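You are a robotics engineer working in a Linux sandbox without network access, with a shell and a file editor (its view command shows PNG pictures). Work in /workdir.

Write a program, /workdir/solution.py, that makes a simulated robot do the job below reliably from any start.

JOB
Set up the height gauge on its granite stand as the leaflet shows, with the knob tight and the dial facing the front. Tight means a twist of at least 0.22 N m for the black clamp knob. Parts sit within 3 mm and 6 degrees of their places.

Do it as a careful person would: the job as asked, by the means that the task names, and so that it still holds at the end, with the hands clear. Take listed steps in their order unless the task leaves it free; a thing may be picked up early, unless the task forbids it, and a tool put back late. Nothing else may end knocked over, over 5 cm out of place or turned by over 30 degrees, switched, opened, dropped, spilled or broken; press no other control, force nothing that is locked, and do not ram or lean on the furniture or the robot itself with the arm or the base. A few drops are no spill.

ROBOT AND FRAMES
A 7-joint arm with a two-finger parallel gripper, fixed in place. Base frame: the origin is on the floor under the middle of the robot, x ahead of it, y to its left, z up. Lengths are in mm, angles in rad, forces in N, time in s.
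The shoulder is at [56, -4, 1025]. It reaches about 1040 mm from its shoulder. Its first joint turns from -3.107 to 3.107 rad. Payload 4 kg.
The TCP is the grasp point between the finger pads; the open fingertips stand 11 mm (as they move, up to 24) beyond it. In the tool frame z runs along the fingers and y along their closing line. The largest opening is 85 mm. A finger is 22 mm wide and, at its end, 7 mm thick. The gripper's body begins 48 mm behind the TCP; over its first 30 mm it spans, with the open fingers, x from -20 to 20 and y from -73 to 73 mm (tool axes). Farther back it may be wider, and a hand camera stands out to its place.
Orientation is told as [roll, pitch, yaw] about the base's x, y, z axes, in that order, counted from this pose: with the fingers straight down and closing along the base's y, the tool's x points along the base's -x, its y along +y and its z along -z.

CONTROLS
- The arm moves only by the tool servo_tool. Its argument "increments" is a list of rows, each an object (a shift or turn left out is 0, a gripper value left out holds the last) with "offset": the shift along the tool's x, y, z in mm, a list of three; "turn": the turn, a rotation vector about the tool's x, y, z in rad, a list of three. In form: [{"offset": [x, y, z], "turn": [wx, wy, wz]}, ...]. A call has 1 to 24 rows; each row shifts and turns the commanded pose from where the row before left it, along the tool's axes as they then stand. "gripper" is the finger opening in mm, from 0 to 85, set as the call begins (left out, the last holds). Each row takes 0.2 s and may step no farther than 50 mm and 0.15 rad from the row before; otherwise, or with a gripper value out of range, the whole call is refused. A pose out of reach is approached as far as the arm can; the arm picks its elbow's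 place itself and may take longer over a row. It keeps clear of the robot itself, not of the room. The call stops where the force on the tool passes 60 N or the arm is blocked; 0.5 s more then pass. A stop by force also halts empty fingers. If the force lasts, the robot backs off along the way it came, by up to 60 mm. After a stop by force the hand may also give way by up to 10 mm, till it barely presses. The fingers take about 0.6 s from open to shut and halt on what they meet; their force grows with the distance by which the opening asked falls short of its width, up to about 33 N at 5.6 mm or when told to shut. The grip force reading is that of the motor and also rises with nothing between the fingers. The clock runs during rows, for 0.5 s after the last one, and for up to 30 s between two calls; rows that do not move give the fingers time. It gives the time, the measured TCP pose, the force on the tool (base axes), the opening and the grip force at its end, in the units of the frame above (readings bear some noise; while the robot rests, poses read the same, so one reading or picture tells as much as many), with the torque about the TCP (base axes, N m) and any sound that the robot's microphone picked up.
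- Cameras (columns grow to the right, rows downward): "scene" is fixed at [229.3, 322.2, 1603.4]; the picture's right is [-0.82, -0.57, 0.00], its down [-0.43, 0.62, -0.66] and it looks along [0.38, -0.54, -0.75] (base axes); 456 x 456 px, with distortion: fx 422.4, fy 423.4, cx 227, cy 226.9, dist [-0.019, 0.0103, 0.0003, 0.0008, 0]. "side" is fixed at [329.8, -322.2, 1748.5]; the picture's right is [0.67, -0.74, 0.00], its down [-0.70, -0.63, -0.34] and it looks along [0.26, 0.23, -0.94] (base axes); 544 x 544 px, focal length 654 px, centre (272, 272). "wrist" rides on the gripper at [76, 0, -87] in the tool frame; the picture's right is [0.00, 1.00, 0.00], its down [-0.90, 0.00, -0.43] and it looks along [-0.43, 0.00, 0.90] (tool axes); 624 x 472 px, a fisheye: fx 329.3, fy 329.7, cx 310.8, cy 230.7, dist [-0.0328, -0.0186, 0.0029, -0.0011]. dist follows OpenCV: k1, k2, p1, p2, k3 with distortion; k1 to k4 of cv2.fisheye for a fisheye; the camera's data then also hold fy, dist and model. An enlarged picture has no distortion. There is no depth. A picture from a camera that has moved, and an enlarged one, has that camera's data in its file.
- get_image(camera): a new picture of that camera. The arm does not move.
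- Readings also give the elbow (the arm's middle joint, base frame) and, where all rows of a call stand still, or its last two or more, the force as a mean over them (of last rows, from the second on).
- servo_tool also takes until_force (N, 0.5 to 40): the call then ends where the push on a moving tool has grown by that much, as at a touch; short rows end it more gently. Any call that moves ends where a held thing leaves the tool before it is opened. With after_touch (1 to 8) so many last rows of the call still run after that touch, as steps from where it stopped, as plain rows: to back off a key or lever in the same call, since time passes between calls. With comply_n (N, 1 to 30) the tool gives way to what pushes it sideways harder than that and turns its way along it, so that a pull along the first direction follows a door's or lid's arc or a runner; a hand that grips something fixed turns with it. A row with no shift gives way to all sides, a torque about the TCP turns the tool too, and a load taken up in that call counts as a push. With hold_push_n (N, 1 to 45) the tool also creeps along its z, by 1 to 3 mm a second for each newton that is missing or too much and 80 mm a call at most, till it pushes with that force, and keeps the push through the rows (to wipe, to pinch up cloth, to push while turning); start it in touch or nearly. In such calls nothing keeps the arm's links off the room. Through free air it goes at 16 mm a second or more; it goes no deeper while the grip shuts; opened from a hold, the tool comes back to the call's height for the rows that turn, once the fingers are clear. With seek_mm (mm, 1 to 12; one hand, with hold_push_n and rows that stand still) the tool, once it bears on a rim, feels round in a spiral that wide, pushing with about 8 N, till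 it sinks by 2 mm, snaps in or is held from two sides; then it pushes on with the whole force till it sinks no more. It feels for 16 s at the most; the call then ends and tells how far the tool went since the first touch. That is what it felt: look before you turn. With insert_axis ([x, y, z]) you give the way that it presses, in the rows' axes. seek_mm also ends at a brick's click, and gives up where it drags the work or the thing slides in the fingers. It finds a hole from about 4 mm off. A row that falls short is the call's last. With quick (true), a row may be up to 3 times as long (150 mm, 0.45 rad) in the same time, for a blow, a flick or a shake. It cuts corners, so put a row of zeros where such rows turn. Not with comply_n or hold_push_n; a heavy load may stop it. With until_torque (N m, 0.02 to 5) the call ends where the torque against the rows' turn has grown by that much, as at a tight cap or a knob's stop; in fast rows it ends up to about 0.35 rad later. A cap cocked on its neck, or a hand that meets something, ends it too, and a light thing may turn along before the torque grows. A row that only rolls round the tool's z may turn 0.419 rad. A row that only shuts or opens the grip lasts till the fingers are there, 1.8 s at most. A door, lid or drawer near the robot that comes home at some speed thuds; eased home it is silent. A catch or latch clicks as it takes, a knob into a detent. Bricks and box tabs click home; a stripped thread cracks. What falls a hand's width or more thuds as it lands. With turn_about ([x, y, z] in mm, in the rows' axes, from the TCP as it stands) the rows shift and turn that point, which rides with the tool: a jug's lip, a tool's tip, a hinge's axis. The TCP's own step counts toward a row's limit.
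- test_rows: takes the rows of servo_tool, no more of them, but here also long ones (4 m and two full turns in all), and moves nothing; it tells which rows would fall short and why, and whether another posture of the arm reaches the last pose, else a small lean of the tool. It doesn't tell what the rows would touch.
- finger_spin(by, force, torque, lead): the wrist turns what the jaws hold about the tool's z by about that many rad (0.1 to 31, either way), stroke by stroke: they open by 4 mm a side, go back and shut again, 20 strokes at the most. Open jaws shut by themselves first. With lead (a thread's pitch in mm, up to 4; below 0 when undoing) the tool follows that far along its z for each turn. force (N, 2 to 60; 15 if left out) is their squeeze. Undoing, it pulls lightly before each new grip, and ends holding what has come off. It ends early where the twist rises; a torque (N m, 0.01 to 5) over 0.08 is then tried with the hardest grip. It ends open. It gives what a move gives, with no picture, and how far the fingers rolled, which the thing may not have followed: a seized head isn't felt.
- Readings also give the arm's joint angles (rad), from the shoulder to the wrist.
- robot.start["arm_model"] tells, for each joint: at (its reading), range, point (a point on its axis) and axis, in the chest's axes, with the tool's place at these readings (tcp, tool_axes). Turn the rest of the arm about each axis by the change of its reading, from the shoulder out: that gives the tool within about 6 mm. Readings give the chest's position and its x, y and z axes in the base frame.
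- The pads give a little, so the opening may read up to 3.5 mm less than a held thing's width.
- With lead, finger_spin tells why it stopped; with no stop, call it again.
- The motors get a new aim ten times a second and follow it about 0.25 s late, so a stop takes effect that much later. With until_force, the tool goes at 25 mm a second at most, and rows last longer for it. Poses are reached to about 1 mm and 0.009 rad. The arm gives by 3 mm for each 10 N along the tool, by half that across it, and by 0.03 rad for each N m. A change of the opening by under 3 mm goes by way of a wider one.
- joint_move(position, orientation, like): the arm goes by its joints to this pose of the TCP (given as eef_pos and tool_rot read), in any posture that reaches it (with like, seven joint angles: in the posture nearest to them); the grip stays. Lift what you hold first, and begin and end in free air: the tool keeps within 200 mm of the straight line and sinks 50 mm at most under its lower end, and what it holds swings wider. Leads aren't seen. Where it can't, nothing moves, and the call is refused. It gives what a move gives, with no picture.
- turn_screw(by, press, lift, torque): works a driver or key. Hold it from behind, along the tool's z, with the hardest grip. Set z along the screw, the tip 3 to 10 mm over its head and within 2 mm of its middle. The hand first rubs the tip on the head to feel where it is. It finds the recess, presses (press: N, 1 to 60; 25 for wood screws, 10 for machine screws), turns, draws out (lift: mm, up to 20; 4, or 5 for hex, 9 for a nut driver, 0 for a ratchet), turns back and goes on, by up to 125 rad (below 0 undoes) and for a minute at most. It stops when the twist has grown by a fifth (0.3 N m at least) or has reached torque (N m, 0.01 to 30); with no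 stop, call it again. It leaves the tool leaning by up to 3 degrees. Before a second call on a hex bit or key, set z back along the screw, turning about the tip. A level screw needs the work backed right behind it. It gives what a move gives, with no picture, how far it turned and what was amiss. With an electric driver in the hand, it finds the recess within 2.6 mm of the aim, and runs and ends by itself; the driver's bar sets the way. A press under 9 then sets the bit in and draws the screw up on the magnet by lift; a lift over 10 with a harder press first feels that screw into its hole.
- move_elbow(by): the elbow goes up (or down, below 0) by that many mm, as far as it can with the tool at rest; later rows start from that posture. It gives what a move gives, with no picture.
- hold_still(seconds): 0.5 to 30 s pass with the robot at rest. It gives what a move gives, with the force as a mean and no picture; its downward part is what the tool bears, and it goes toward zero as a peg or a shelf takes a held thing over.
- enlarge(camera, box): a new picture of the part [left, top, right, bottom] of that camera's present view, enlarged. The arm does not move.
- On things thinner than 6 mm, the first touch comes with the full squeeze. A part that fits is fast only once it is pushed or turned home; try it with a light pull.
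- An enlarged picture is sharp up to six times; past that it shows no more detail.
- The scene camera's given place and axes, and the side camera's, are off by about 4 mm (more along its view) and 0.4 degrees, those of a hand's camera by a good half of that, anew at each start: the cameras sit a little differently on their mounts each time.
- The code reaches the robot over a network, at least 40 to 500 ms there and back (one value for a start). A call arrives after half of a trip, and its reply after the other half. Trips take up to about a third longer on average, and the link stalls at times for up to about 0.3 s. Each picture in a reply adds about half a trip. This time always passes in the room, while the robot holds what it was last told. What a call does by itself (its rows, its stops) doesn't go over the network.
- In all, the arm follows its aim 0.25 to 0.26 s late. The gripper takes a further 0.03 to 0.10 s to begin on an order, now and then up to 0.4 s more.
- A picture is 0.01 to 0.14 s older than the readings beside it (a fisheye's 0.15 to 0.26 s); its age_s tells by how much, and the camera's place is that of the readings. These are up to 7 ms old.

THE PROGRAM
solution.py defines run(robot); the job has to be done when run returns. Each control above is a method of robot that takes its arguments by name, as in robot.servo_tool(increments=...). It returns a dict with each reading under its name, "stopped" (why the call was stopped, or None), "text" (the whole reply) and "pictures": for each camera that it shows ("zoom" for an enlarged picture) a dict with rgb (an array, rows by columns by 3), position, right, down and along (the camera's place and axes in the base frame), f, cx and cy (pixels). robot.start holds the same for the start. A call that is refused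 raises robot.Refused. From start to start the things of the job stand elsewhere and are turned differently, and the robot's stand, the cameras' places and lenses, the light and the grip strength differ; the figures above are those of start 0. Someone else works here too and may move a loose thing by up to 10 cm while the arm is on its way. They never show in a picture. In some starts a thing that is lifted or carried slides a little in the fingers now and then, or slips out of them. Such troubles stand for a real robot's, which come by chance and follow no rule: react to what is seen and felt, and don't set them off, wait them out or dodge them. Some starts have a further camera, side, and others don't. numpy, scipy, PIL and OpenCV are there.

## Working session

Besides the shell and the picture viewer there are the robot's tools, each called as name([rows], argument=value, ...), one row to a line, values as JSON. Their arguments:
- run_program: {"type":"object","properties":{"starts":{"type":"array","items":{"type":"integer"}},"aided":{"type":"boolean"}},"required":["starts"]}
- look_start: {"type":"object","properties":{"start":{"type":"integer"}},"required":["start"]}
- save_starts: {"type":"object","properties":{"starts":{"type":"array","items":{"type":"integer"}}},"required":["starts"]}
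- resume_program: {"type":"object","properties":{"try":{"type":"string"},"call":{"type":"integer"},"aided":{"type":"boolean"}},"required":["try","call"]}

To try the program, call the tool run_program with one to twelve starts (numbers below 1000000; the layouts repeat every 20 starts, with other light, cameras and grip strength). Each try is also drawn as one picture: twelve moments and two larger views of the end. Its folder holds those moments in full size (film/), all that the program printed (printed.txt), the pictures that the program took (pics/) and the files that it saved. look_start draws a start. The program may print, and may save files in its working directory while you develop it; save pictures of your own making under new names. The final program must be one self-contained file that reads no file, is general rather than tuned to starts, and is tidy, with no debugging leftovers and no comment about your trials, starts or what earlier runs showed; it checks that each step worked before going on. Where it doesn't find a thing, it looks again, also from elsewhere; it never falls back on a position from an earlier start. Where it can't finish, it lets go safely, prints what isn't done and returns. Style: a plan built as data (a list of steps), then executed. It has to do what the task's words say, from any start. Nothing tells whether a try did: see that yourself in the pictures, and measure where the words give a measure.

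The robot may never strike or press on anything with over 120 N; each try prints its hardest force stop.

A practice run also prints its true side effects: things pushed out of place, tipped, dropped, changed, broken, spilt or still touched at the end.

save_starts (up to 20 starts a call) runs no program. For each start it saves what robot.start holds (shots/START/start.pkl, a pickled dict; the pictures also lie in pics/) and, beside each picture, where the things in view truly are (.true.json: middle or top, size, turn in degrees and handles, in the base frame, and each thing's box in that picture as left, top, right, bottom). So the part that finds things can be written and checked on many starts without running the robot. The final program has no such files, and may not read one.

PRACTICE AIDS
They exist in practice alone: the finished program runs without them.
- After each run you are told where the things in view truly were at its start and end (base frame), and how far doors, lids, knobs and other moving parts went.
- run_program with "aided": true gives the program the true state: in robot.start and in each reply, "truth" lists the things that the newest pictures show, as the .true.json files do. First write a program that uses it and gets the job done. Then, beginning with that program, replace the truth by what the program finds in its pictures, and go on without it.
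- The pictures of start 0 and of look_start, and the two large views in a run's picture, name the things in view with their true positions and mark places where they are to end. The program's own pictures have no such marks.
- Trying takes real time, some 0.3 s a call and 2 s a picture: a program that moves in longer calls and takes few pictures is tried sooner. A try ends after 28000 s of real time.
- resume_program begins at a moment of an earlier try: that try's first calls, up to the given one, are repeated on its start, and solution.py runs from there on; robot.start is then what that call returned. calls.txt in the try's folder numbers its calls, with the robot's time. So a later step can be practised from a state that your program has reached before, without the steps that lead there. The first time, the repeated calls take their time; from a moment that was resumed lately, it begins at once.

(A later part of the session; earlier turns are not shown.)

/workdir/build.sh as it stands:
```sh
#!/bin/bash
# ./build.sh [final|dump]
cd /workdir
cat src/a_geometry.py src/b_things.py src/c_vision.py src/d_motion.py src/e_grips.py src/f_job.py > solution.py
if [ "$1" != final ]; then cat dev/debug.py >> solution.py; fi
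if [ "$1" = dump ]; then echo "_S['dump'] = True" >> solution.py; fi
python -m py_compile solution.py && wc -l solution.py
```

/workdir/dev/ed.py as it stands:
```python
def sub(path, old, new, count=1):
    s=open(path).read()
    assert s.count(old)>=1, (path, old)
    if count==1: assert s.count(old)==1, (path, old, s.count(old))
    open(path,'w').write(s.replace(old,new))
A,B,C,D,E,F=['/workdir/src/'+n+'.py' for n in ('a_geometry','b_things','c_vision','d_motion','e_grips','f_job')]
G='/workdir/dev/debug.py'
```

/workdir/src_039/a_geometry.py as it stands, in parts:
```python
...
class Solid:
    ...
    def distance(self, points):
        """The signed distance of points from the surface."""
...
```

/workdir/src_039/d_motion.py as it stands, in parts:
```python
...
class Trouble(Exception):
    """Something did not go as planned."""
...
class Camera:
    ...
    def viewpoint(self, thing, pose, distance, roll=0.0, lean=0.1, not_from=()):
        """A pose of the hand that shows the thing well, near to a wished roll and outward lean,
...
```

```bash
cd /workdir; sed -n 1,620p src/d_motion.py
```

```text
# ---------------------------------------------------------------- moving

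FINGERS_DOWN = frame(axes=np.diag([-1.0, 1, -1]))

Hold = namedtuple("Hold", "cost width pose")  # pose: the hand in the frame of the part


class Trouble(Exception):
    """Something did not go as planned."""


def hand_pose(coordinates):
    """The pose of the tool from its place (3 numbers), its lean (2) and its yaw."""
    return frame(coordinates[:3]) @ turn(np.r_[coordinates[3:5], 0]) @ turn(UP * coordinates[5]) @ FINGERS_DOWN


HOME = hand_pose(np.array([440, 0, 1120, 0, 0, PI]))


@functools.cache
def hand_skin(opening):
    """Points on the hand, in the tool's frame."""
    return np.vstack([solid.skin(6) for solid in finger_solids(opening)] + [s.skin(14) for s in WRIST_SOLIDS])


class Reach:
    """How the arm stands, elbow up, at a pose of the tool."""

    FOLDED, OFF_AXIS = 270, 195  # the wrist's least distance from the shoulder, and from the upright through it
    BENT = 2.0  # the wrist's greatest bend

    def __init__(self, start):
        points = np.array(start["arm_model"]["point"] + [start["arm_model"]["tcp"]])
        self.shoulder = np.r_[points[0, :2], points[1, 2]] + start["chest position"]
        self.upper, self.fore, self.wrist = np.linalg.norm(np.diff(points[1::2], axis=0), axis=1)
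        self.longest = self.upper + self.fore

    def to_wrist(self, pose):
        return pose[:3, 3] - self.wrist * pose[:3, 2] - self.shoulder

    def azimuth(self, point):
        return np.arctan2(*(point - self.shoulder)[1::-1])

    def forearm(self, pose):
        """The direction from the elbow to the wrist."""
        out = self.to_wrist(pose)
        stretch, ahead = np.linalg.norm(out), unit(out)
        cosine = np.clip((self.fore ** 2 + stretch ** 2 - self.upper ** 2) / (2 * self.fore * stretch), -1, 1)
        return cosine * ahead + np.sqrt(1 - cosine ** 2) * unit(ahead * ahead[2] - UP)

    def posture(self, pose):
        """The stretch from shoulder to wrist, and the three angles of the wrist."""
        out, forearm = self.to_wrist(pose), self.forearm(pose)
        hinge = unit(np.cross(forearm, pose[:3, 2]))
        swivel, bend = np.arccos(np.clip([hinge @ unit(np.cross(UP, out)), forearm @ pose[:3, 2]], -1, 1))
        return np.linalg.norm(out), swivel, bend, np.arctan2(hinge @ pose[:3, 0], -hinge @ pose[:3, 1])

    def strain(self, pose):
        """A cost: small where the arm is at ease, infinite where it can't go."""
        stretch, swivel, bend, roll = self.posture(pose)
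        spare, is_cramped = self.longest - stretch, np.hypot(*self.to_wrist(pose)[:2]) < self.OFF_AXIS - 5
        if spare < 3 or stretch < self.FOLDED - 5 or is_cramped:
            return np.inf
        if swivel > 1.7 or not 0.12 < bend < self.BENT - 0.01 or abs(roll) > 2.85:
            return np.inf
        return (6 * ramp(spare, 25, 3) + 3 * ramp(bend, 0.3, 0.12) + 2 * ramp(swivel, 0.7, 1.7)
                + 0.15 * abs(roll) + 3 * ramp(abs(roll), 2.3, 2.85))

    def coordinates(self, pose):
        """The numbers for hand_pose, with the yaw counted so that the wrist never winds past its stop."""
        lean = swing(-UP, pose[:3, 2])
        level = turn(-lean) @ pose @ FINGERS_DOWN
        rough = self.azimuth(self.shoulder + self.to_wrist(pose)) + PI + self.posture(pose)[3]
        return np.r_[pose[:3, 3], lean[:2], rough + wrap(np.arctan2(level[1, 0], level[0, 0]) - rough)]

    def within(self, pose, spare):
        """The pose, drawn toward the shoulder, pushed off it or unbent as far as the arm needs."""
        out = self.to_wrist(pose)
        level, stretches = np.hypot(*out[:2]), np.array([self.FOLDED, self.longest - spare])
        least, most = np.sqrt(np.maximum(stretches ** 2 - out[2] ** 2, self.OFF_AXIS ** 2))
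        pose = frame(out * [1, 1, 0] * (np.clip(level, least, most) / level - 1)) @ pose
        bend = swing(pose[:3, 2], self.forearm(pose))
        excess = np.linalg.norm(bend) - self.BENT
        return turn(unit(bend) * excess, pose[:3, 3]) @ pose if excess > 0 else pose


class Bench:
    """What is known of the bench: its height, the things on it and the leaflets behind them."""

    def __init__(self, height):
        self.height, self.poses, self.last_seen, self.boards = height, {}, {}, []
        self.grid, self.mat = None, False

    def lose(self, thing):
        self.last_seen[thing] = thing.centre(self.poses.pop(thing))

    def remoteness(self, thing, pose):
        """From 0 to 2: how far a pose is from where the thing was seen last, and from the stand."""
        centre = thing.centre(pose)
        last, stand = self.last_seen.get(thing, centre), self.poses.get(STAND, pose)[:3, 3]
        return ramp(np.linalg.norm((centre - last)[:2]), 60, 400) + ramp(np.linalg.norm((centre - stand)[:2]), 330, 530)

    def add_mat(self, overview):
        self.grid, self.mat = overview.grid, self.mat | overview.mat

    def is_on_mat(self, point):
        return filled(self.mat, 20).flat[np.linalg.norm(self.grid - point, axis=2).argmin()] > 0

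    def add_board(self, a, b):
        """A leaflet rises from its lower edge a to b, leaning away from the robot."""
        axes = np.c_[np.cross(unit(b - a), UP), unit(b - a), UP]
        sheet = box((0, 60), (-15, np.linalg.norm(b - a) + 15), (0, 305))
        self.boards.append(sheet.moved(frame(a, axes) @ turn(Y * 0.42)))

    def is_taken(self, thing, pose):
        """Whether what looks like the thing at a pose is another thing, or a picture on a leaflet."""
        skin = place(pose, thing.skin)
        inside = np.any([solid.distance(skin) < -1.5 for solid in self.solids(thing, STAND, TILE) + self.boards], 0)
        return thing is not STAND and inside.mean() > 0.15

    def solids(self, *but):
        return [solid for thing, pose in self.poses.items() if thing not in but for solid in thing.at(pose)]

    def room(self, points, *but):
        """The least distance, up to 40 mm, from some points to the bench and all that is on it."""
        return min(points[:, 2].min() - self.height, self.gap(points, *but))

    def gap(self, points, *but):
        """The least distance, up to 40 mm, from some points to what is on the bench."""
        least, middle = 40, (points.min(0) + points.max(0))[None] / 2
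        radius = np.linalg.norm(np.ptp(points, axis=0)) / 2
        for solid in self.solids(*but) + self.boards:
            if solid.distance(middle)[0] < radius + least:
                near = points[((points - solid.pose[:3, 3]) ** 2).sum(1) < (np.linalg.norm(solid.half) + 40) ** 2]
                least = min(least, solid.distance(near).min(initial=40))
        return least

    def tops(self, *but):
        """Points spread over the level tops that a part could come to rest on."""
        points = []
        for solid in self.solids(*but):
            if solid.pose[2, 2] > 0.98 and solid.half[0] > (20 if solid.is_round else 15):
                xs, ys = (np.linspace(-half, half, 2 * int(half / 26) + 3)[1::2] for half in solid.half[:2])
                points += [place(solid.pose, np.array([x, y, solid.half[2]])) for x in xs for y in ys]
        return points

    def floors(self, eye, point, *but):
        """The heights of the bench and of the tops that a line of sight passes closely."""
        heights = [self.height]
        for top in self.tops(*but):
            is_passed = np.linalg.norm(np.cross(top + UP * 10 - eye, unit(point - eye))) < 45
            if is_passed and top[2] < eye[2] - 100 and min(abs(top[2] - other) for other in heights) > 8:
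                heights.append(top[2])
        return heights

    def free_spots(self, reach, count, *but):
        """Places on the job's own patch of mat and off its edge, with room around them and within easy reach."""
        middle = np.mean([pose[:3, 3] for pose in self.poses.values()], 0)
        _, patches = cv2.connectedComponents(cv2.medianBlur(np.uint8(self.mat), 3), connectivity=4)
        nearby = patches[(patches > 0) & (np.linalg.norm(self.grid - middle, axis=2) < 250)]
        own = np.uint8(patches == np.bincount(nearby).argmax())
        bare, inland = (cv2.distanceTransform(mask, cv2.DIST_L2, 5)[::4, ::4].ravel() * Overview.PITCH
                        for mask in (own, filled(self.mat, 20)))
        points = self.grid[::4, ::4].reshape(-1, 3) * [1, 1, 0] + UP * self.height
        room = np.min([solid.distance(points) for solid in self.solids(*but) + self.boards], 0)
        score = (np.minimum(room, 130) + 3 * np.minimum(np.minimum(bare, room), 60) + 5 * np.minimum(inland, 90)
                 - 0.5 * np.abs(np.linalg.norm((points - reach.shoulder)[:, :2], axis=1) - 510)
                 - 0.4 * np.linalg.norm((points - middle)[:, :2], axis=1))
        spots = []
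        for _ in range(count):
            spots.append(points[score.argmax()])
            score[np.linalg.norm(points - spots[-1], axis=1) < 110] = -np.inf
        return spots

    def way_out(self, thing, pose):
        """How far a thing has to rise from a pose to be clear of everything."""
        lift = 8
        while lift < 170 and self.room(place(raised(pose, lift), thing.skin), thing) < 6:
            lift += 2
        return lift


class Hand:
    """The arm and its gripper.  aim is the pose that the motors are told, pose the one measured."""

    def __init__(self, robot, bench):
        self.robot, self.bench, self.reach = robot, bench, Reach(robot.start)
        self.load, self.load_pose, self.load_width = None, None, 0
        self.note(robot.start)
        self.aim = self.pose

    def note(self, reply):
        axes = Rotation.from_euler("xyz", reply["tool_rot"]).as_matrix()
        self.pose = frame(reply["eef_pos"], axes) @ FINGERS_DOWN
        self.reply, self.opening, self.at_rest = reply, reply["gripper_width"], False
        if self.load and self.opening < 4:
            lost, self.load, self.aim = self.load, None, self.pose
            self.bench.last_seen[lost] = lost.centre(self.pose @ self.load_pose)
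            raise Trouble(f"the {lost.name} slipped out of the fingers")

    def take(self, part, hold):
        self.load, self.load_pose, self.load_width = part, inverse(hold.pose), hold.width

    def hold(self):
        """The present hold; a round part's frame is spun till its y is the closing line or, in a grip
        from face to face, the tool's x."""
        pose = inverse(self.load_pose)
        spin = np.arctan2(*pose[:2, 1 if abs(pose[2, 1]) < 0.7 else 0]) if self.load.is_round else 0
        return Hold(0, self.load_width, turn(UP * spin) @ pose)

    def bite(self):
        """How far up from the fingertips the pads bear on the load."""
        x, depth = np.mgrid[-11:12, :38].reshape(2, -1)
        pad = np.c_[x, np.full(len(x), self.load_width / 2), fingertip(self.opening) - depth]
        gaps = np.min([solid.distance(pad) for solid in self.load.at(self.load_pose)], 0)
        return depth[gaps < gaps.min() + 0.2].max()

    def rest(self):
        if not self.at_rest:
            self.note(self.robot.hold_still(seconds=0.5))
            self.at_rest = True

    def step_through(self, poses, **options):
        """One call that leads through some poses; tells whether it ran to its end."""
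        steps = [inverse(a) @ b for a, b in zip([self.aim] + poses, poses)]
        rows = [{"offset": step[:3, 3].tolist(), "turn": rotation_vector(step).tolist()} for step in steps]
        self.note(self.robot.servo_tool(increments=rows, **options))
        self.aim = self.pose if self.reply["stopped"] else poses[-1]
        return not self.reply["stopped"]

    def insist(self, poses):
        if not self.step_through(poses):
            raise Trouble(f"a move was stopped: {self.reply['stopped']}")

    def set_opening(self, opening):
        self.step_through([self.aim] * 3, gripper=float(min(opening, 85)))

    def line_to(self, start, goal, spare=3):
        """Poses at small steps from start to goal."""
        a, b = self.reach.coordinates(start), self.reach.coordinates(goal)
        count = int(max(np.linalg.norm((b - a)[:3]) / 16, np.linalg.norm((b - a)[3:]) / 0.06)) + 1
        return [self.reach.within(hand_pose(a + (b - a) * t), spare) for t in np.linspace(0, 1, count + 1)[1:]]

    def follow(self, path):
        """Goes along a line of poses, easing in and out."""
        pace = 1.2 if self.load else 0.7  # rows for each step
        for piece in np.array_split(np.arange(len(path)), int(pace * len(path) / 22) + 1):
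            known = np.array([self.reach.coordinates(pose) for pose in [self.aim] + [path[i] for i in piece]])
            known[:, 5] = np.unwrap(known[:, 5])
            times = np.linspace(0, 1, min(int(pace * len(piece)) + 4, 25))[1:]
            marks = (3 - 2 * times) * times ** 2 * len(piece)
            eased = np.array([np.interp(marks, np.arange(len(known)), column) for column in known.T]).T
            self.insist([hand_pose(row) for row in eased])

    def room(self, pose, *but):
        """How far the hand and its load would be from everything else."""
        points = hand_skin(round(self.opening))
        if self.load:
            points = np.vstack([points, place(self.load_pose, self.load.skin)])
        return self.bench.room(place(pose, points), *but)

    def route(self, goal):
        """Lines of poses that lead to the goal: straight, or up, across and down."""
        ends = self.aim, goal
        lowest = min(end[2, 3] for end in ends)
        tight = min(min(self.room(end) for end in ends) - 1.5, 8)
        spare = min(12, *(self.reach.longest - self.reach.posture(end)[0] for end in ends))
        best = np.inf, None, -np.inf
        heights = np.arange(lowest, max(lowest + 100, self.bench.height + 400), 35)
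        for height, rise in itertools.product(heights, (raised, backed)):
            tops = [self.reach.within(rise(end, height - end[2, 3]), spare) if height > end[2, 3] + 5 else end
                    for end in ends]
            if rise is backed and max(end[2, 2] for end in ends) < -0.97:
                continue
            corners = [ends[0], *tops, goal]
            legs = [self.line_to(a, b, spare) for a, b in zip(corners, corners[1:]) if a is not b]
            rooms = np.array([self.room(pose) for leg in legs for pose in leg])
            crowding = (ramp(rooms, 30, 0) ** 3).sum()
            cost = crowding + 0.015 * len(rooms) + 100 * max(0, tight - rooms.min())
            if cost < best[0]:
                best = cost, legs, rooms.min()
            if cost > best[0] + 0.3 and best[2] > tight or crowding == 0:
                break
        if best[2] < min(tight, 1):
            raise Trouble("there is no free way")
        return best[1]

    def lift_elbow(self):
        """Brings an elbow that has sagged sideways back to the top."""
        reach = self.reach
        top = reach.shoulder + reach.to_wrist(self.pose) - reach.fore * reach.forearm(self.pose)
        sag = top[2] - self.reply["elbow"][2]
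        if sag > 30:
            self.note(self.robot.move_elbow(by=float(sag)))

    def travel(self, goal):
        if self.is_twisted() and not self.load:
            self.straighten()
        self.go(goal)

    def go(self, goal):
        self.lift_elbow()
        self.aim = self.pose
        for leg in self.route(goal):
            self.follow(leg)
        if apart(self.pose, goal)[0] > 12:
            raise Trouble("the arm fell short")

    def settle(self, goal, point=UP * 0, tolerance=0.6):
        """Corrects the aim till a point that rides with the tool is where the goal has it."""
        for _ in range(6):
            error = place(goal, point) - place(self.pose, point)
            angle = rotation_vector(goal @ inverse(self.pose))
            askew = np.linalg.norm(angle) > 0.011
            if np.linalg.norm(error * [1, 1, 0.5]) < tolerance and not askew:
                return
            if np.linalg.norm(error) > 15 or np.linalg.norm(angle) > 0.14:
                raise Trouble("the hand is far off its aim")
            gain = 1 - 0.7 / max(np.linalg.norm(error), 1.4)
            self.insist([frame(error * gain) @ turn(angle * 0.7 * askew, place(self.aim, point)) @ self.aim])

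    def slide(self, vector, force, step=4):
        """Shifts the hand in short steps; tells whether it got there before meeting the force."""
        count = int(np.clip(np.ceil(np.linalg.norm(vector) / step), 1, 24))
        aim, start, way = self.aim, self.pose[:3, 3], unit(vector)
        if self.step_through([frame(vector * (i + 1) / count) @ aim for i in range(count)], until_force=force):
            return True
        self.aim = frame(way * (way @ (self.pose[:3, 3] - start))) @ aim
        return False

    def feel(self, width, push):
        """Presses down and feels round for a hole."""
        down = -UP @ self.pose[:3, :3]
        self.step_through([self.aim] * 2, hold_push_n=push, seek_mm=width, insert_axis=down.tolist())
        self.aim = self.pose

    def screw(self, axis, angle, torque, lead):
        """Screws down what is between the fingers, about the upright through a point, and lets go;
        tells whether the twist rose to the torque."""
        self.load = None
        if self.pose[2, 2] > -0.997:
            return self.screw_aslant(axis, angle, torque, lead)
        self.note(self.robot.finger_spin(by=angle, force=25, torque=torque, lead=lead))
        self.aim = self.pose
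        return "twist" in (self.reply["stopped"] or "")

    def screw_aslant(self, axis, angle, torque, lead):
        """The same for a hand that leans, and so has to swing to and fro as a whole."""
        def swing_back(yaw):
            goal = turn(UP * yaw, axis) @ middle
            self.set_opening(width + 12)
            self.circle(axis, rotation_vector(goal @ inverse(self.pose))[2], 0.1)
            self.settle(goal, tolerance=0.9)

        middle, width, stalls = self.pose, self.opening, 0
        yaws = [yaw for yaw in np.arange(-11, 12) * 0.05 if self.reach.strain(turn(UP * yaw, axis) @ middle) < np.inf]
        if len(yaws) < 8:
            raise Trouble("the arm has no room to swing")
        while stalls == 1 or angle > 0 and not stalls:
            swing_back(max(yaws))
            self.set_opening(0)
            is_free = self.circle(axis, -np.ptp(yaws), 0.05, until_torque=torque)
            if self.opening < 20 or not (is_free or "torque" in self.reply["stopped"]):
                raise Trouble("the fingers lost their hold in turning")
            turned = max(yaws) - rotation_vector(self.pose @ inverse(middle))[2]
            middle, angle = raised(middle, -lead * turned / (2 * PI)), angle - turned
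            stalls = 0 if is_free else stalls + 1
        swing_back(0)
        return stalls > 0

    def circle(self, axis, angle, pace, **options):
        """Swings the hand about the upright through a point; tells whether it got all the way."""
        count = int(abs(angle) / pace) + 1
        row = {"turn": (UP * angle / count @ self.pose[:3, :3]).tolist()}
        point = place(inverse(self.pose), np.r_[axis[:2], self.pose[2, 3]])
        self.note(self.robot.servo_tool(increments=[row] * count, turn_about=point.tolist(), **options))
        self.aim = self.pose
        return not self.reply["stopped"]

    def rise(self, height):
        """Goes up to a height, to end with the fingers pointing down."""
        if self.pose[2, 3] < height:
            x, y, *_, yaw = self.reach.coordinates(self.pose)
            self.go(self.reach.within(hand_pose(np.array([x, y, height, 0, 0, yaw])), 20))

    def is_twisted(self):
        """Whether the arm has left the posture that Reach describes."""
        joints = self.reply["joint angles"]
        return joints[5] < 0 or abs(joints[4]) > 2 or abs(joints[6]) > 2.95 or abs(joints[2]) > 1.2

    def straighten(self):
        """Rises clear and goes home, into the posture with the elbow up."""
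        with contextlib.suppress(Trouble):
            self.rise(HOME[2, 3])
        if self.pose[2, 3] < self.bench.height + 270:
            raise Trouble("the hand does not get clear")
        angles = Rotation.from_matrix((HOME @ FINGERS_DOWN)[:3, :3]).as_euler("xyz")
        self.note(self.robot.joint_move(position=HOME[:3, 3].tolist(), orientation=angles.tolist(),
                                        like=[0, 0.2, 0, 1.4, 0, 1.5, 0]))
        self.aim = self.pose


class Camera:
    """Takes the pictures of the hand camera."""

    def __init__(self, robot, hand):
        self.robot, self.hand, self.lens = robot, hand, Lens()
        self.sample = robot.start["pictures"]["wrist"]
        self.seat = inverse(hand.pose) @ View(self.sample, self.lens, []).given

    def view(self, picture, past_load=True):
        hand = self.hand
        solids = finger_solids(hand.opening) + (hand.load.at(hand.load_pose) if hand.load and past_load else [])
        return View(picture, self.lens, [solid.moved(hand.pose) for solid in solids])

    def hand_at(self, view):
        """The hand's pose as the picture tells it, which is finer than its reading."""
        return view.given @ inverse(self.seat)

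    def whole(self):
        self.hand.rest()
        return self.view(self.robot.get_image(camera="wrist")["pictures"]["wrist"])

    def close_up(self, points, margin, past_load=True):
        """An enlarged picture of those of some points that are ahead, and a margin in mm around them."""
        self.hand.rest()
        points = place(inverse(self.hand.pose @ self.seat), points)
        ahead = unit(points)[:, 2]
        points = points[ahead > min(0.82, ahead.max() - 0.2)]
        size = np.array(self.sample["rgb"].shape[1::-1])
        pixels = np.clip(project(self.sample, points), 0, size)
        border = margin * self.sample["f"] / np.linalg.norm(points.mean(0))
        side = int(np.clip(np.ptp(pixels, axis=0).max() + 2 * border, 100, 400))
        corner = np.clip((pixels.min(0) + pixels.max(0) - side) / 2, 0, size - side).astype(int)
        reply = self.robot.enlarge(camera="wrist", box=[*corner.tolist(), *(corner + side).tolist()])
        return self.view(reply["pictures"]["zoom"], past_load)

    def lookout(self, point, height):
        """A pose of the hand at a height, with the camera looking down on the bench around a point."""
        reach = self.hand.reach
        azimuth = reach.azimuth(point)
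        side = np.array([np.sin(azimuth), -np.cos(azimuth)])
        pose = hand_pose(np.r_[point[:2], height, side * 0.44, azimuth + PI])
        return reach.within(frame((pose - pose @ self.seat)[:3, 3] * [1, 1, 0]) @ pose, 30)

    def viewpoint(self, thing, pose, distance, roll=0.0, lean=0.1, not_from=()):
        """A pose of the hand that shows the thing well, near to a wished roll and outward lean,
        and not from some directions."""
        reach, centre = self.hand.reach, thing.centre(pose)
        azimuth = reach.azimuth(centre)
        side = np.array([np.sin(azimuth), -np.cos(azimuth)])
        target = place(self.seat, np.array([0, -0.1, 1]) * distance)
        points, others = place(pose, thing.skin[::7]), self.hand.bench.solids(thing)
        options = []
        for yaw, tip, extra in itertools.product(np.linspace(-2, 2, 11), np.linspace(-0.15, 0.6, 6), (1, 1.3)):
            option = hand_pose(np.r_[centre, side * tip, azimuth + PI + yaw]) @ frame(-target * extra)
            eye = (option @ self.seat)[:3, 3]
            cost = reach.strain(option) + abs(yaw - roll) + 3 * abs(tip - lean) + 3 * extra
            cost += sum(15 * ramp(np.linalg.norm(unit(eye - centre) - way), 0.5, 0.1) for way in not_from)
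            options.append((cost + 10 * (1 - in_sight(points, eye, others).mean()), option))
        for cost, option in sorted(options, key=lambda entry: entry[0]):
            if cost < np.inf and self.hand.room(option) > 25:
                return option
        raise Trouble(f"the {thing.name} can't be looked at")
```

```bash
cd /workdir; cat src/f_job.py
```

```text
# ---------------------------------------------------------------- finding things

BENCH_HEIGHT = 740  # a first guess; it is measured at the stand
LOOKOUTS = [hand_pose(np.array([x, y, z, 0, -lean, PI + yaw])) for x, y, z, lean, yaw in (
    (440, 0, 1090, 0.44, 0), (440, -220, 1090, 0.44, 0), (440, 220, 1090, 0.44, 0),
    (620, -200, 1070, 0.44, -0.3), (620, 150, 1070, 0.44, 0.3), (360, -120, 1070, 0.1, 0), (360, 180, 1070, 0.1, 0))]
STAND_VIEWS = [(380, 0, 0.45), (280, 1.6, 0.3), (240, 0, 0), (240, 0, 0.6), (280, -1.6, 0.3)]  # distance, roll, lean
GOOD_SHARE = 0.55  # of a thing's edges that a picture has to show

# A part's pose on the stand; how far over it the part stops when it is put in; and how far
# over that stop the part passes into its hole.
Seat = namedtuple("Seat", "pose rest entries")
SEATS = {ANVIL: Seat(SOCKET @ shift(z=28), 0, [10]), SLEEVE: Seat(COLUMN @ shift(z=38), 0, [131]),
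         ARM: Seat(COLUMN @ shift(z=146), 0, [23]), KNOB: Seat(COLUMN @ shift(z=170), 7.7, [4.3]),
         DIAL: Seat(SOCKET @ shift(z=202), 0, [40, 26])}


class Finder:
    """Keeps the poses of the things up to date.  fitted has those of the parts on the stand, in its frame."""

    def __init__(self, hand, camera):
        self.hand, self.camera, self.bench = hand, camera, hand.bench
        self.poses, self.fitted, self.view = self.bench.poses, {}, None

    def seat_of(self, part):
        return self.poses[STAND] @ SEATS[part].pose

    def rest_of(self, part, heading=0.0):
        """Where a part stops when it is put into its seat."""
        pose = raised(self.seat_of(part), SEATS[part].rest) @ turn(UP * heading)
        if part is DIAL:
            pose[:2, 3] = (self.poses[ARM] @ DIAL_HOLE)[:2, 3]
        return pose

    def shape(self, thing):
        return STAND.carrying(self.fitted.items()) if thing is STAND else thing

    def landmarks(self, thing):
        """The shape to measure.  Once they hide its socket and column, anvil and knob mark the stand."""
        if thing is STAND and KNOB in self.fitted:
            return STAND.carrying((part, SEATS[part].pose) for part in (ANVIL, KNOB))
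        return thing

    def record(self, thing, pose):
        self.poses[thing] = pose
        if thing is STAND:
            self.poses.update({part: pose @ seat for part, seat in self.fitted.items()})
        elif thing in self.fitted:
            self.fitted[thing] = inverse(self.poses[STAND]) @ pose

    def lose(self, thing):
        for lost in [thing, *self.fitted] if thing is STAND else [thing]:
            self.bench.lose(lost)

    def overview(self, lookout):
        self.hand.travel(lookout)
        overview = Overview(self.camera.whole(), self.bench.height)
        self.bench.add_mat(overview)
        return overview

    def guesses(self, thing, overview, least, tops=()):
        """Poses, on the bench or on some tops, at which the looks of an overview fit the thing; the best first."""
        def bonus(guess):
            return 0.2 * any(np.linalg.norm(guess.pose[:3, 3] - spot) < 50 and guess.kind == 0 for spot in usual)

        def doubt(guess):
            return 0.3 * self.bench.remoteness(thing, guess.pose) - guess.merit - bonus(guess)

        def is_likely(guess):
            return (guess.colour + bonus(guess) > least and not self.bench.is_taken(thing, guess.pose)
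                    and view.shows(place(guess.pose, thing.skin), others).mean() > 0.6)

        view, others, guesses = overview.view, self.bench.solids(thing), []
        usual = [place(self.poses[HOLDER], UP * 70)] if thing is DIAL and HOLDER in self.poses else []
        spots = [(spot, self.bench.height) for spot in overview.spots(thing, others) + usual]
        for spot, floor in spots + [(top + UP * 10, top[2]) for top in tops]:
            matches = sorted(match_looks(self.shape(thing), [view], spot, floor, coarse=2), key=doubt)
            guesses += itertools.islice(filter(is_likely, matches), 1)
        return [guess.pose for guess in sorted(guesses, key=doubt)]

    def identify(self, thing, guess, views, floors):
        fit = recognise(views, self.shape(thing), thing.centre(guess), floors, self.bench.solids(thing))
        if fit.share < (0.45 if thing is HOLDER else GOOD_SHARE) or self.bench.is_taken(thing, fit.pose):
            return False
        self.record(thing, fit.pose)
        return True

    def spot(self, thing, overview):
        """Tries the likeliest places of an overview for the thing, each in a close-up."""
        return any(self.identify(thing, guess, [self.camera.close_up(place(guess, thing.skin), 35)],
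                                 [self.bench.height]) for guess in self.guesses(thing, overview, 0.62)[:2])

    def two_views(self, part, guess):
        """Close-ups from two sides, and from a safe height, of the place where a part is guessed to be."""
        views = []
        self.poses[part] = guess
        try:
            for _ in range(2):
                ways = [unit(view.eye - part.centre(guess)) for view in views] + [UP]
                self.hand.travel(self.camera.viewpoint(part, guess, 340, not_from=ways))
                views.append(self.camera.close_up(place(guess, part.skin), 35))
        finally:
            del self.poses[part]
        return views

    def examine(self, part, guess):
        """Looks for a part that may lie anyhow near a guess."""
        views = self.two_views(part, guess)
        return self.identify(part, guess, views, self.bench.floors(views[0].eye, part.centre(guess)))

    def measure(self, thing, play=None):
        """Fits a thing anew from where the hand is; tells whether it is still there."""
        pose, others = self.poses[thing], self.bench.solids(thing)
        self.view = self.camera.close_up(place(pose, thing.skin), 12)
        fit = refit([self.view], self.landmarks(thing), pose, others, play or (ON_FLOOR if thing is STAND else LOOSE))
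        flat = thing.alike(thing.laid(fit.pose, self.bench.height), fit.pose)
        if thing is not STAND and apart(flat, fit.pose)[0] < 8:
            flat = polish([self.view], thing, flat, frame(thing.centre(flat)), ON_FLOOR, others)
            fit = flat if flat.share > 0.9 * fit.share else fit
        if fit.share > GOOD_SHARE:
            self.record(thing, thing.alike(fit.pose, pose))
        return fit.share > GOOD_SHARE

    def confirm(self, thing):
        """Goes near and measures the thing."""
        self.hand.travel(self.camera.viewpoint(thing, self.poses[thing], 150 + 1.6 * thing.radius, not_from=[UP]))
        return self.measure(thing)

    def find(self, thing):
        """Makes sure of a thing's pose; searches for it where it is gone."""
        if thing in self.poses:
            pose = self.poses[thing]
            if pose[2, 2] > 0.99 and self.confirm(thing):
                return
            self.lose(thing)
            if thing is not STAND and self.examine(thing, pose):
                return
        self.search(thing)

    def search(self, thing):
        """Looks where the thing was seen last, then from one lookout after another."""
        lookouts, tried, last = LOOKOUTS, [], self.bench.last_seen.get(thing)
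        self.hand.rise(LOOKOUTS[-1][2, 3])
        if last is not None:
            if thing is not STAND and self.has_dropped_in(thing, last):
                return
            lookouts = [self.camera.lookout(last, LOOKOUTS[0][2, 3])] + lookouts
        for lookout in lookouts:
            overview = self.overview(lookout)
            if thing is STAND:
                if self.spot(STAND, overview):
                    return
                continue
            if thing is DIAL:
                self.spot(HOLDER, overview)
            untried = (guess for guess in self.guesses(thing, overview, 0.55, self.bench.tops())
                       if all(np.linalg.norm(thing.centre(guess) - other) > 20 for other in tried))
            for guess in itertools.islice(untried, 2):
                if self.examine(thing, guess):
                    return
                tried.append(thing.centre(guess))
        raise Trouble(f"the {thing.name} is not found")

    def has_dropped_in(self, part, last):
        """Whether a part that was last seen near its seat sits there, or has caught on the way."""
        pose = self.rest_of(part)
        if np.linalg.norm((part.centre(pose) - last)[:2]) < 120:
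            self.poses[part] = pose
            if self.confirm(part):
                return True
            del self.poses[part]
            with contextlib.suppress(Trouble):
                return part in (SLEEVE, ARM) and self.hangs_on_column(part)
        return False

    def hangs_on_column(self, part):
        """Whether a part hangs aslant on the tip of the column."""
        tip, others = self.poses[STAND] @ COLUMN @ shift(z=165), self.bench.solids(part)
        views = self.two_views(part, tip)
        fit = best_of(refit_freely(views, part, tip @ turn(UP * heading) @ turn(X * 0.35), others)
                      for heading in np.arange(24) * PI / 12)
        if fit.share > 0.7:
            self.record(part, fit.pose)
        return fit.share > 0.7

    def survey(self):
        """Looks the whole bench over."""
        missing = [STAND, HOLDER, TILE, ARM, SLEEVE, ANVIL, KNOB, DIAL]
        for count, lookout in enumerate(LOOKOUTS):
            if count >= 3 and set(missing) <= {HOLDER, TILE}:
                return
            overview = self.overview(lookout)
            for ends in overview.boards * (count < 3):
                self.bench.add_board(*ends)
            missing = [thing for thing in missing if not self.spot(thing, overview)]

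    def calibrate(self):
        """Finds how the camera sits on the hand from several views of the stand."""
        lens, views, poses = self.camera.lens, [], []
        if STAND not in self.poses:
            self.search(STAND)
        for distance, roll, lean in STAND_VIEWS:
            self.hand.travel(self.camera.viewpoint(STAND, self.poses[STAND], distance, roll, lean))
            if not self.measure(STAND, (20, 20, 10, 0.02, 0.02, 0.5)):
                self.lose(STAND)
                raise Trouble("the stand is not where it was")
            views.append(self.view)
            poses.append(inverse(self.view.pose) @ self.poses[STAND])

        def misfit(x):
            stand = frame(x[6:9]) @ turn(UP * x[9])
            errors = [inverse(stand) @ view.given @ twist(x[:6]) @ pose for view, pose in zip(views, poses)]
            return np.r_[x[:3] / 20, x[3:6] * 10, np.ravel([[e[:3, 3], rotation_vector(e) * 50] for e in errors])]

        stand = self.poses[STAND]
        x = least_squares(misfit, np.r_[np.zeros(6), stand[:3, 3], np.arctan2(stand[1, 0], stand[0, 0])]).x
        lens.mount, stand, others = twist(x[:6]), frame(x[6:9]) @ turn(UP * x[9]), self.bench.solids(STAND)
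        stand = fit_edges(views, STAND, stand, stand, (20, 20, 5, 0.001, 0.001, 0.5), others,
                          (1.5, 1, 1, 0.7, 0.6, 0.6), mount_play=[2] * 3 + [0.005] * 3)
        if min(edge_quality([view], STAND, stand, others)[0] for view in views) < GOOD_SHARE:
            lens.mount = HERE
            raise Trouble("the views of the stand disagree")
        self.poses[STAND], self.bench.height = stand, stand[2, 3]

    def measure_load(self):
        """Fits the held part, which may have slid or tipped between the pads."""
        hand, part = self.hand, self.hand.load
        points = place(hand.pose @ hand.load_pose, part.skin)
        views = [self.camera.close_up(np.vstack([points, points + 20 * hand.pose[:3, 2]]), 12, past_load=False)]
        tool = self.camera.hand_at(views[0])
        pose, axes = tool @ hand.load_pose, tool @ shift(z=fingertip(hand.opening) - 10)
        slid = [rough for tip in (0.05, 0.4) for rough in
                explore(views, part, frame(13 * tool[:3, 2]) @ pose, axes, (12, 0, 23, 0, tip, 0), 1.2)]
        poses = [explore(views, part, rough, axes, (3, 0, 3, 0, 0.1, 0), 0.6, count=1)[0] for rough in [pose] + slid]
        fit = unless_beaten(polish(views, part, pose, axes, UNMOVED),
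                            (polish(views, part, near, axes, IN_HAND) for near in [pose] + poses))
        if part is DIAL and hand.load_width > 50:  # its round case can roll between the pads
            rolled = explore(views, part, fit.pose, fit.pose @ FACING, (0.3, 0.3, 0.3, 0, 0, 0.4), 0.6)
            fit = unless_beaten(fit, (polish(views, part, near, axes, ROLLING) for near in rolled))
        if fit.share > 0.5:
            hand.load_pose = inverse(tool) @ fit.pose


# ---------------------------------------------------------------- the job

CLEAR_HEIGHT, HOVER = 1000, 30
PITCH, CATCH, TIGHT = 1.25, 6, 0.32  # the knob's thread, the turn that starts it, and its twist in N m
HEADINGS = np.arange(12) * PI / 6
PATIENCE, MOVES = 5, 6


class Job:
    def __init__(self, robot):
        self.mishaps = Trouble, robot.Refused, ValueError, LookupError, ArithmeticError, cv2.error
        self.bench = Bench(BENCH_HEIGHT)
        self.hand = Hand(robot, self.bench)
        self.finder = Finder(self.hand, Camera(robot, self.hand))
        self.poses = self.bench.poses

    # ---- where the parts go

    def is_seated(self, part, headroom=0):
        error = inverse(self.finder.seat_of(part)) @ self.poses[part]
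        offset = error[:3, 3] - UP * np.clip(error[2, 3], 0, headroom)
        tilt = np.linalg.norm(swing(UP, error[:3, 2]))
        yaw = 0 if part.is_round else abs(np.arctan2(error[1, 0], error[0, 0]))
        return np.linalg.norm(offset) < (2 if part is DIAL else 2.5) and tilt < 0.075 and yaw < 0.06

    def knob_limits(self):
        """The hand turns the knob from right above; it leans only where the arm is too short for that."""
        reach, above = self.hand.reach, raised(self.finder.rest_of(KNOB), 40) @ FINGERS_DOWN
        return ON_AXIS if reach.posture(above)[0] < reach.longest - 5 else ACROSS_AXIS

    def seat_station(self, part, heading=0.0):
        limits = self.knob_limits() if part is KNOB else ANYHOW
        return Station(self.hand, part, self.finder.rest_of(part, heading), limits, heading)

    def spare_stations(self, part):
        """Places where a part can be left, to be taken in another grip."""
        stations, rests = [], {ARM: ARM.rests[:1], DIAL: DIAL.rests[1:3]}.get(part, part.rests)
        for spot in self.bench.free_spots(self.hand.reach, 2, part):
            for rest, count in rests:
                for heading in HEADINGS[:count]:
                    pose = frame(spot) @ turn(UP * heading) @ frame(-part.centre(rest) * [1, 1, 0]) @ rest
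                    stations.append(Station(self.hand, part, pose))
                    if part is ARM:  # set down on an edge, it tips flat
                        stations.append(Station(self.hand, ARM, ARM.on(pose @ turn(Y * -0.75), spot[2]), ASLANT))
                        stations[-1].afterwards = stations[-2]
        return stations

    def plan_move(self, part, pose):
        def other_stations():
            headings = HEADINGS[1:] if part is DIAL else []
            return self.spare_stations(part) + [self.seat_station(part, heading) for heading in headings]

        starts = [Station(self.hand, part, part.tidied(pose) @ twin) for twin in part.twins]
        return first_move(starts, self.seat_station(part), other_stations)

    def plan_push(self, part, pose):
        for push in sorted(pushes(self.hand, part, pose), key=lambda push: push.cost):
            if self.plan_move(part, frame(push.way * push.length) @ pose).hold:
                return push
        raise Trouble(f"no grip brings the {part.name} to its place")

    # ---- handling the parts

    def grip(self, part, hold, play=LOOSE):
        hand, reach = self.hand, self.hand.reach
        hand.set_opening(hold.width + FINGER_ROOM)
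        hand.travel(reach.within(backed(self.poses[part] @ hold.pose, APPROACH), 5))
        if not self.finder.measure(part, play):
            raise Trouble(f"the {part.name} is not where it was")
        grip = self.poses[part] @ hold.pose
        near = reach.within(backed(grip, APPROACH - 15), 5)
        hand.follow(hand.line_to(hand.aim, near))
        hand.settle(near, tolerance=1.5)
        if not hand.slide(grip[:3, 3] - near[:3, 3], 6):
            raise Trouble(f"the fingers met something on the way to the {part.name}")
        hand.settle(grip, tolerance=0.8)
        hand.set_opening(0)
        if not -4.5 < hand.opening - hold.width < 2:
            raise Trouble(f"the fingers missed the {part.name}")

    def pick(self, part, move):
        self.poses[part] = move.start.pose
        self.grip(part, move.hold)
        self.bench.lose(part)
        self.hand.take(part, move.hold)
        safe_bite = min(self.hand.bite() - 3, 7)
        self.lift()
        self.finder.measure_load()
        if self.hand.bite() < safe_bite:
            self.let_go()
            raise Trouble(f"the {part.name} slid to the fingertips")

    def push_free(self, part):
        """Where a part lies too close to something to be gripped, pushes it out into the open."""
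        hand, pose = self.hand, part.tidied(self.poses[part])
        push = self.plan_push(part, pose)
        near = hand.reach.within(raised(push.start, APPROACH), 5)
        hand.set_opening(0)
        hand.travel(near)
        hand.settle(near, tolerance=1.5)
        if not hand.slide(push.start[:3, 3] - near[:3, 3], 6):
            raise Trouble(f"the fingers met something on the way to the {part.name}")
        hand.slide(push.way * (STANDOFF + push.length), 10)
        gone = (hand.pose - push.start)[:3, 3] @ push.way - STANDOFF
        self.poses[part] = frame(push.way * max(gone, 0)) @ pose
        hand.slide(push.way * -STANDOFF, 6)
        hand.follow(hand.line_to(hand.aim, raised(hand.aim, APPROACH)))

    def lift(self):
        """Draws the held part up till it is free, or lets go where it sticks."""
        hand, part = self.hand, self.hand.load
        if not hand.slide(UP * self.bench.way_out(part, hand.pose @ hand.load_pose), 15):
            self.release()
            raise Trouble(f"the {part.name} sticks")

    def hover(self, station):
        """Carries the held part to above a station, if its grip allows; gives the hand's pose there."""
        hand = self.hand
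        _, put = station.rate(hand.hold())
        if put is None:
            return None
        hand.load_pose = inverse(put)
        hand.travel(hand.reach.within(raised(station.pose @ put, station.lift + HOVER), 8))
        self.finder.measure_load()
        return station.pose @ put

    def insert(self, part, heading):
        """Brings the held part into its seat; tells whether it went in."""
        finder, is_confirmed = self.finder, False
        for _ in range(5):
            station = self.seat_station(part, heading)
            planned = self.hover(station)
            if planned is None:
                break
            if not (finder.measure(STAND) or is_confirmed):
                finder.find(STAND)
                is_confirmed = True
                continue
            if part is DIAL:
                finder.measure(ARM, ON_FLOOR)
            seat = finder.rest_of(part, heading)
            distance, angle = apart(planned, seat @ inverse(self.hand.load_pose))
            if distance < 5 and angle < 0.07 and len(station.grips(self.hand.hold())[0]):
                if self.lower(part, seat, station.lift):
                    return True
                self.lift()
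                is_confirmed = False
        return False

    def lower(self, part, seat, lift):
        """Lowers the held part till it bears on its seat, feeling for the hole where it meets the rim."""
        hand = self.hand
        goal, tip = seat @ inverse(hand.load_pose), place(hand.load_pose, UP * part.skin[:, 2].min())
        stops = [hand.reach.within(raised(goal, lift + HOVER), 8)]
        stops += [raised(goal, entry + 2.5) for entry in SEATS[part].entries]
        hand.settle(stops[0], tip, 1.5)
        for last, stop in zip(stops, stops[1:]):
            if not hand.slide(place(stop, tip) - place(last, tip), 6):
                return False
            hand.settle(stop, tip)
        home = goal[2, 3] + min(SEATS[part].entries[-1] - 1.8, 4.5)
        for _ in range(3):
            if hand.slide(UP * -8, 10, step=1) and hand.slide(UP * (min(goal[2, 3] - hand.pose[2, 3], 0) - 10), 8):
                return False
            if hand.pose[2, 3] > home:
                hand.feel(4, 10)
            if hand.pose[2, 3] < home:
                return hand.pose[2, 3] > goal[2, 3] - 6
        return False

    def put_down(self, wished=None):
        """Sets the held part on the mat: at a wished station, or else at the easiest one."""
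        hand, part = self.hand, self.hand.load
        if not (wished and wished.rate(hand.hold())[0] < np.inf):
            wished = min(self.spare_stations(part), key=lambda station: station.rate(hand.hold())[0])
        if self.hover(wished) is not None:
            hand.follow(hand.line_to(hand.aim, raised(wished.pose @ inverse(hand.load_pose), wished.lift + 5)))
        self.let_go()

    def let_go(self):
        """Lowers the held part till it touches, and opens the fingers."""
        hand, part = self.hand, self.hand.load
        height = place(hand.pose @ hand.load_pose, part.skin)[:, 2].min() - self.bench.height
        hand.slide(UP * -(height + 8), 3, step=1.5)
        self.release()

    def release(self):
        hand = self.hand
        if hand.load:
            self.poses[hand.load], hand.load = hand.pose @ hand.load_pose, None
        hand.set_opening(hand.opening + FINGER_ROOM)
        hand.follow(hand.line_to(hand.aim, backed(hand.aim, APPROACH)))

    def spin_knob(self, angle):
        """Turns the knob on its thread; tells whether that made it tight."""
        height = self.hand.pose[2, 3]
        is_tight = self.hand.screw(self.poses[KNOB][:3, 3], angle, TIGHT, PITCH)
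        self.poses[KNOB] = raised(self.poses[KNOB], self.hand.pose[2, 3] - height)
        return is_tight

    # ---- the steps of the plan

    def start(self):
        self.hand.straighten()
        self.hand.set_opening(85)
        self.finder.survey()

    def measure_stand(self):
        self.finder.calibrate()

    def find_missing(self):
        for part in SEATS:
            if part not in self.poses:
                self.finder.search(part)

    def fit(self, part):
        """Moves a part, in as many grips as it takes, till it is seen in its seat."""
        finder = self.finder
        for _ in range(MOVES):
            if STAND not in self.poses:
                finder.search(STAND)
            finder.find(part)
            if self.is_seated(part, SEATS[part].rest):
                if part is not KNOB:
                    finder.fitted[part] = SEATS[part].pose
                return
            move = self.plan_move(part, self.poses[part])
            if not move.hold:
                self.push_free(part)
                continue
            self.pick(part, move)
            if move.end.heading is None:
                self.put_down(move.end)
            elif self.insert(part, move.end.heading):
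                self.leave_in_seat(part, move.end.heading)
            else:
                self.put_down()
        raise Trouble(f"the {part.name} does not come to sit right")

    def leave_in_seat(self, part, heading):
        """Lets go of a part in its seat; the knob is first started on its thread."""
        finder = self.finder
        if part is KNOB:
            self.poses[KNOB] = finder.rest_of(KNOB)
            self.spin_knob(CATCH)
        if part is DIAL:
            self.centre_dial()
        self.release()
        if not finder.measure(STAND):
            self.bench.lose(part)
            finder.find(STAND)
        self.poses[part] = finder.rest_of(part, heading)

    def centre_dial(self):
        """The arm has play on the column: the held dial gauge swings it to right over the anvil."""
        hand, across = self.hand, self.poses[STAND][:3, 0]
        collar = place(hand.load_pose, UP * -31.5)
        error = (self.finder.seat_of(DIAL)[:3, 3] - place(hand.pose, collar)) @ across
        hand.settle(frame(across * error) @ hand.pose, collar, 0.7)
        self.finder.record(ARM, self.finder.seat_of(ARM))

    def tighten(self):
        """Starts the knob on its thread, takes it anew on the axis, and turns it till the twist rises."""
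        self.fit(KNOB)
        self.poses[KNOB] = frame(self.poses[KNOB][:3, 3])
        start, end = (Station(self.hand, KNOB, pose, self.knob_limits())
                      for pose in (self.poses[KNOB], self.finder.seat_of(KNOB)))
        hold = link(start, end).hold
        if not hold:
            raise Trouble("the hand has no room to turn the knob")
        self.grip(KNOB, hold, ON_FLOOR)
        lowest = self.finder.seat_of(KNOB)[2, 3] - 2.5
        tight = any(self.spin_knob(31) for _ in range(8) if self.poses[KNOB][2, 3] > lowest)
        self.release()
        self.finder.find(KNOB)
        if not (tight and self.is_seated(KNOB)):
            raise Trouble("the knob does not draw tight")
        self.finder.fitted[KNOB] = SEATS[KNOB].pose
        self.finder.find(STAND)
        self.finder.measure(ARM, ON_FLOOR)

    def withdraw(self):
        self.hand.travel(HOME)

    # ---- carrying out the plan

    def recover(self):
        """After trouble: sets down what is held, and gets the hand clear."""
        hand = self.hand
        stages = [(lambda: hand.load, self.lift), (lambda: hand.load, self.put_down), (lambda: hand.load, self.let_go),
                  (lambda: hand.room(hand.pose) < 20 or hand.opening < 15, self.release),
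                  (lambda: True, lambda: hand.rise(CLEAR_HEIGHT))]
        for is_needed, stage in stages:
            hand.aim = hand.pose
            with contextlib.suppress(*self.mishaps):
                if is_needed():
                    stage()

    def attempt(self, name, action, arguments):
        """Carries out a step, starting it anew after trouble, unless the same trouble keeps coming."""
        troubles = Counter()
        while max(troubles.values(), default=0) < PATIENCE and troubles.total() < 3 * PATIENCE:
            try:
                action(self, *arguments)
                return True
            except self.mishaps as mishap:
                print(f"{name}: {mishap}")
                troubles[str(mishap)] += 1
                self.recover()
        return False


PLAN = [
    ("look the bench over", Job.start, ()),
    ("measure the stand", Job.measure_stand, ()),
    ("find all the parts", Job.find_missing, ()),
    ("put the anvil into the socket", Job.fit, (ANVIL,)),
    ("put the sleeve over the column", Job.fit, (SLEEVE,)),
    ("put the arm onto the column", Job.fit, (ARM,)),
    ("screw the knob on tight", Job.tighten, ()),
    ("put the dial gauge into the arm, facing the front", Job.fit, (DIAL,)),
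    ("take the hand away", Job.withdraw, ()),
]


def run(robot):
    job = Job(robot)
    for index, step in enumerate(PLAN):
        if not job.attempt(*step):
            print("Not done: " + "; ".join(name for name, _, _ in PLAN[index:]))
            return
    print("The height gauge is set up.")
```

```bash
cd /workdir; python - <<'E'
exec(open('dev/ed.py').read())
sub(D,'''                return option
        raise Trouble(f"the {thing.name} can't be looked at")''','''                return option
        if distance < 350:
            return self.viewpoint(thing, pose, 1.4 * distance, roll, lean, not_from)
        raise Trouble(f"the {thing.name} can't be looked at")''')
sub(D,'''        and not from some directions."""
        reach, centre''','''        and not from some directions.  It stands farther off where there is no room at the wished distance."""
        reach, centre''')
E
./build.sh; cat dev/plan.py | head -60; time python dev/t27.py one
(timeout 550 python dev/t27.py 0 > /tmp/t27_0.txt 2>&1 &) ; (timeout 550 python dev/t27.py 1 > /tmp/t27_1.txt 2>&1 &) ; sleep 1; cat runs/040_start273/calls.txt | tail -40; cat runs/040_start273/printed.txt
```

```text
2134 solution.py
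exec(open('/workdir/dev/lib.py').read())
import json
NAMES={STAND:'granite gauge stand',ANVIL:'round anvil',ARM:'blue gauge arm',KNOB:'black clamp knob',DIAL:'dial gauge',SLEEVE:'brass height sleeve',HOLDER:'gauge holder',TILE:'anvil holder'}
class Fake:
    class Refused(Exception): pass
    def __init__(s,n): s.start=pickle.load(open(f'/workdir/shots/{n}/start.pkl','rb'))
def truth(s):
    T={}
    for f in glob.glob(f'/workdir/shots/{s}/pics/*.true.json'):
        d=json.load(open(f))
        for t in (d if isinstance(d,list) else d.get('things',d)): T[t['name']]=t
    return T
def make(n):
    job=Job(Fake(n)); T=truth(n); b=job.bench
    for th,name in NAMES.items():
        t=T.get(name)
        if not t: continue
        R=turn(UP*np.radians(t['yaw']))
        if t['tilt']>45: R=R@turn(X*PI/2)
        p=frame(np.array(t['centre'])-th.centre(R))@R
        b.poses[th]=p if th is DIAL else th.on(p,740)
    if HOLDER not in b.poses and n!=12: b.poses[HOLDER]=frame(b.poses[DIAL][:3,3]*[1,1,0]+UP*740)
    t=T.get('leaflet') or dict(centre=[b.poses[STAND][0,3]+290,b.poses[STAND][1,3],0])
    cands=[t for t in T.values() if 'leaflet' in t['name']]
    x,y=t['centre'][:2]; x=max(x-60,max(p[0,3] for p in b.poses.values())+60)
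    b.add_board(np.array([x,y-210,740.]),np.array([x,y+210,740.]))
    b.grid=plane_grid(np.array([600.0,0,740]),X,Y,660,3.0)[:,90:-90]
    c=b.poses[STAND][:3,3]
    b.mat=(np.abs(b.grid[...,1]-c[1])<300)&(b.grid[...,0]>c[0]-250)&(b.grid[...,0]<x)
    job.hand.opening=85; b.poses.setdefault(ARM, frame(c+[0,200,0]))
    return job
def chain(job,part):
    out=[]; t=time.time()
    try:
        for _ in range(6):
            m=job.plan_move(part,job.poses[part]); m.hold or (_ for _ in ()).throw(Trouble()); g=m.start.pose@m.hold.pose; put=m.end.effort(next(i for i,h in enumerate(holds_of(part)) if h.cost==m.hold.cost and h.width==m.hold.width and m.start.efforts.get(i,(0,None))[1] is m.hold.pose))[1]; e=m.end.pose@put
            out.append('[c%.0f w%d l%d>%d %s]'%(m.cost,m.hold.width,np.degrees(np.arccos(-g[2,2].clip(-1,1))),np.degrees(np.arccos(-e[2,2].clip(-1,1))),'t%d'%np.degrees(np.arccos(m.end.pose[2,2].clip(-1,1))) if m.end.heading is None else 'seat%d'%np.degrees(m.end.heading)))
            job.poses[part]=m.end.afterwards.pose
            if m.end.heading==0: break
    except Trouble as e: out.append('FAIL')
    job.poses[part]=job.finder.seat_of(part)
    return part.name.split()[-1][:4]+''.join(out)+('%.0fs'%(time.time()-t) if time.time()-t>2 else '')
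if __name__=='__main__':
    for n in range(20):
        job=make(n); print(n,*[chain(job,p) for p in SEATS if p in job.poses])
L13 [759. -81.] Sce anvi1ce slee1ce arm1ce knob1ce gaug3ce
49 96.9 s hold_still
50 97.0 s enlarge
51 100.5 s servo_tool
52 101.6 s hold_still
53 101.7 s enlarge
54 106.9 s servo_tool
55 108.4 s servo_tool
56 110.5 s servo_tool
57 112.1 s servo_tool
58 113.2 s hold_still
59 113.2 s enlarge
60 114.7 s servo_tool
61 115.5 s servo_tool
62 118.0 s servo_tool
63 119.4 s servo_tool
64 120.4 s servo_tool
65 121.4 s hold_still
66 121.5 s enlarge
67 126.8 s servo_tool
68 132.0 s servo_tool
69 137.2 s servo_tool
70 139.9 s servo_tool
71 141.1 s hold_still
72 141.2 s enlarge
73 141.8 s enlarge
74 144.4 s servo_tool
75 145.2 s servo_tool
76 145.9 s servo_tool
77 146.8 s servo_tool
78 149.0 s servo_tool
79 150.5 s servo_tool
80 151.9 s servo_tool
81 153.4 s servo_tool
82 154.5 s hold_still
83 154.6 s enlarge
84 156.4 s servo_tool
85 157.9 s servo_tool
86 159.8 s servo_tool
87 161.4 s servo_tool
88 162.8 s servo_tool
measure the stand: the stand is not where it was
put the anvil into the socket: the round anvil can't be looked at
put the anvil into the socket: the round anvil can't be looked at
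put the anvil into the socket: the round anvil can't be looked at
put the anvil into the socket: the round anvil can't be looked at
put the anvil into the socket: the round anvil can't be looked at
Not done: put the anvil into the socket; put the sleeve over the column; put the arm onto the column; screw the knob on tight; put the dial gauge into the arm, facing the front; take the hand away
real	0m31.301s
user	0m30.818s
sys	0m0.139s
```

run_program(starts=[273])

```text
start 273: the program ran to its end; ended at 685 s after 280 calls; force stops 0; side effects: none; picture: runs/041_start273/film.png
truly, at the start (base frame, mm): granite gauge stand middle [700.0, -95.0, 831.0], turned 90.0 degrees; round anvil middle [750.0, 27.0, 752.0], turned -52.0 degrees; brass height sleeve middle [668.0, 104.0, 794.0], turned 107.0 degrees; blue gauge arm middle [559.0, -224.0, 752.0], turned 81.0 degrees; dial gauge middle [744.0, -244.0, 801.0], turned -115.0 degrees; black clamp knob middle [656.0, -308.0, 751.0], turned 50.0 degrees; anvil holder middle [570.0, 40.0, 747.0], turned -90.0 degrees; gauge holder middle [744.0, -245.0, 764.0], turned -115.0 degrees
truly, at the end (base frame, mm): granite gauge stand middle [700.0, -95.0, 831.0], turned 90.0 degrees; round anvil middle [731.0, -95.0, 780.0], turned -78.0 degrees; brass height sleeve middle [666.0, -95.0, 832.0], turned 90.0 degrees; blue gauge arm middle [696.0, -95.0, 898.0], turned 90.0 degrees; dial gauge middle [730.0, -95.0, 923.0], turned 90.0 degrees; black clamp knob middle [665.0, -95.0, 921.0], turned 39.0 degrees; anvil holder middle [570.0, 40.0, 747.0], turned -90.0 degrees
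The height gauge is set up.
```

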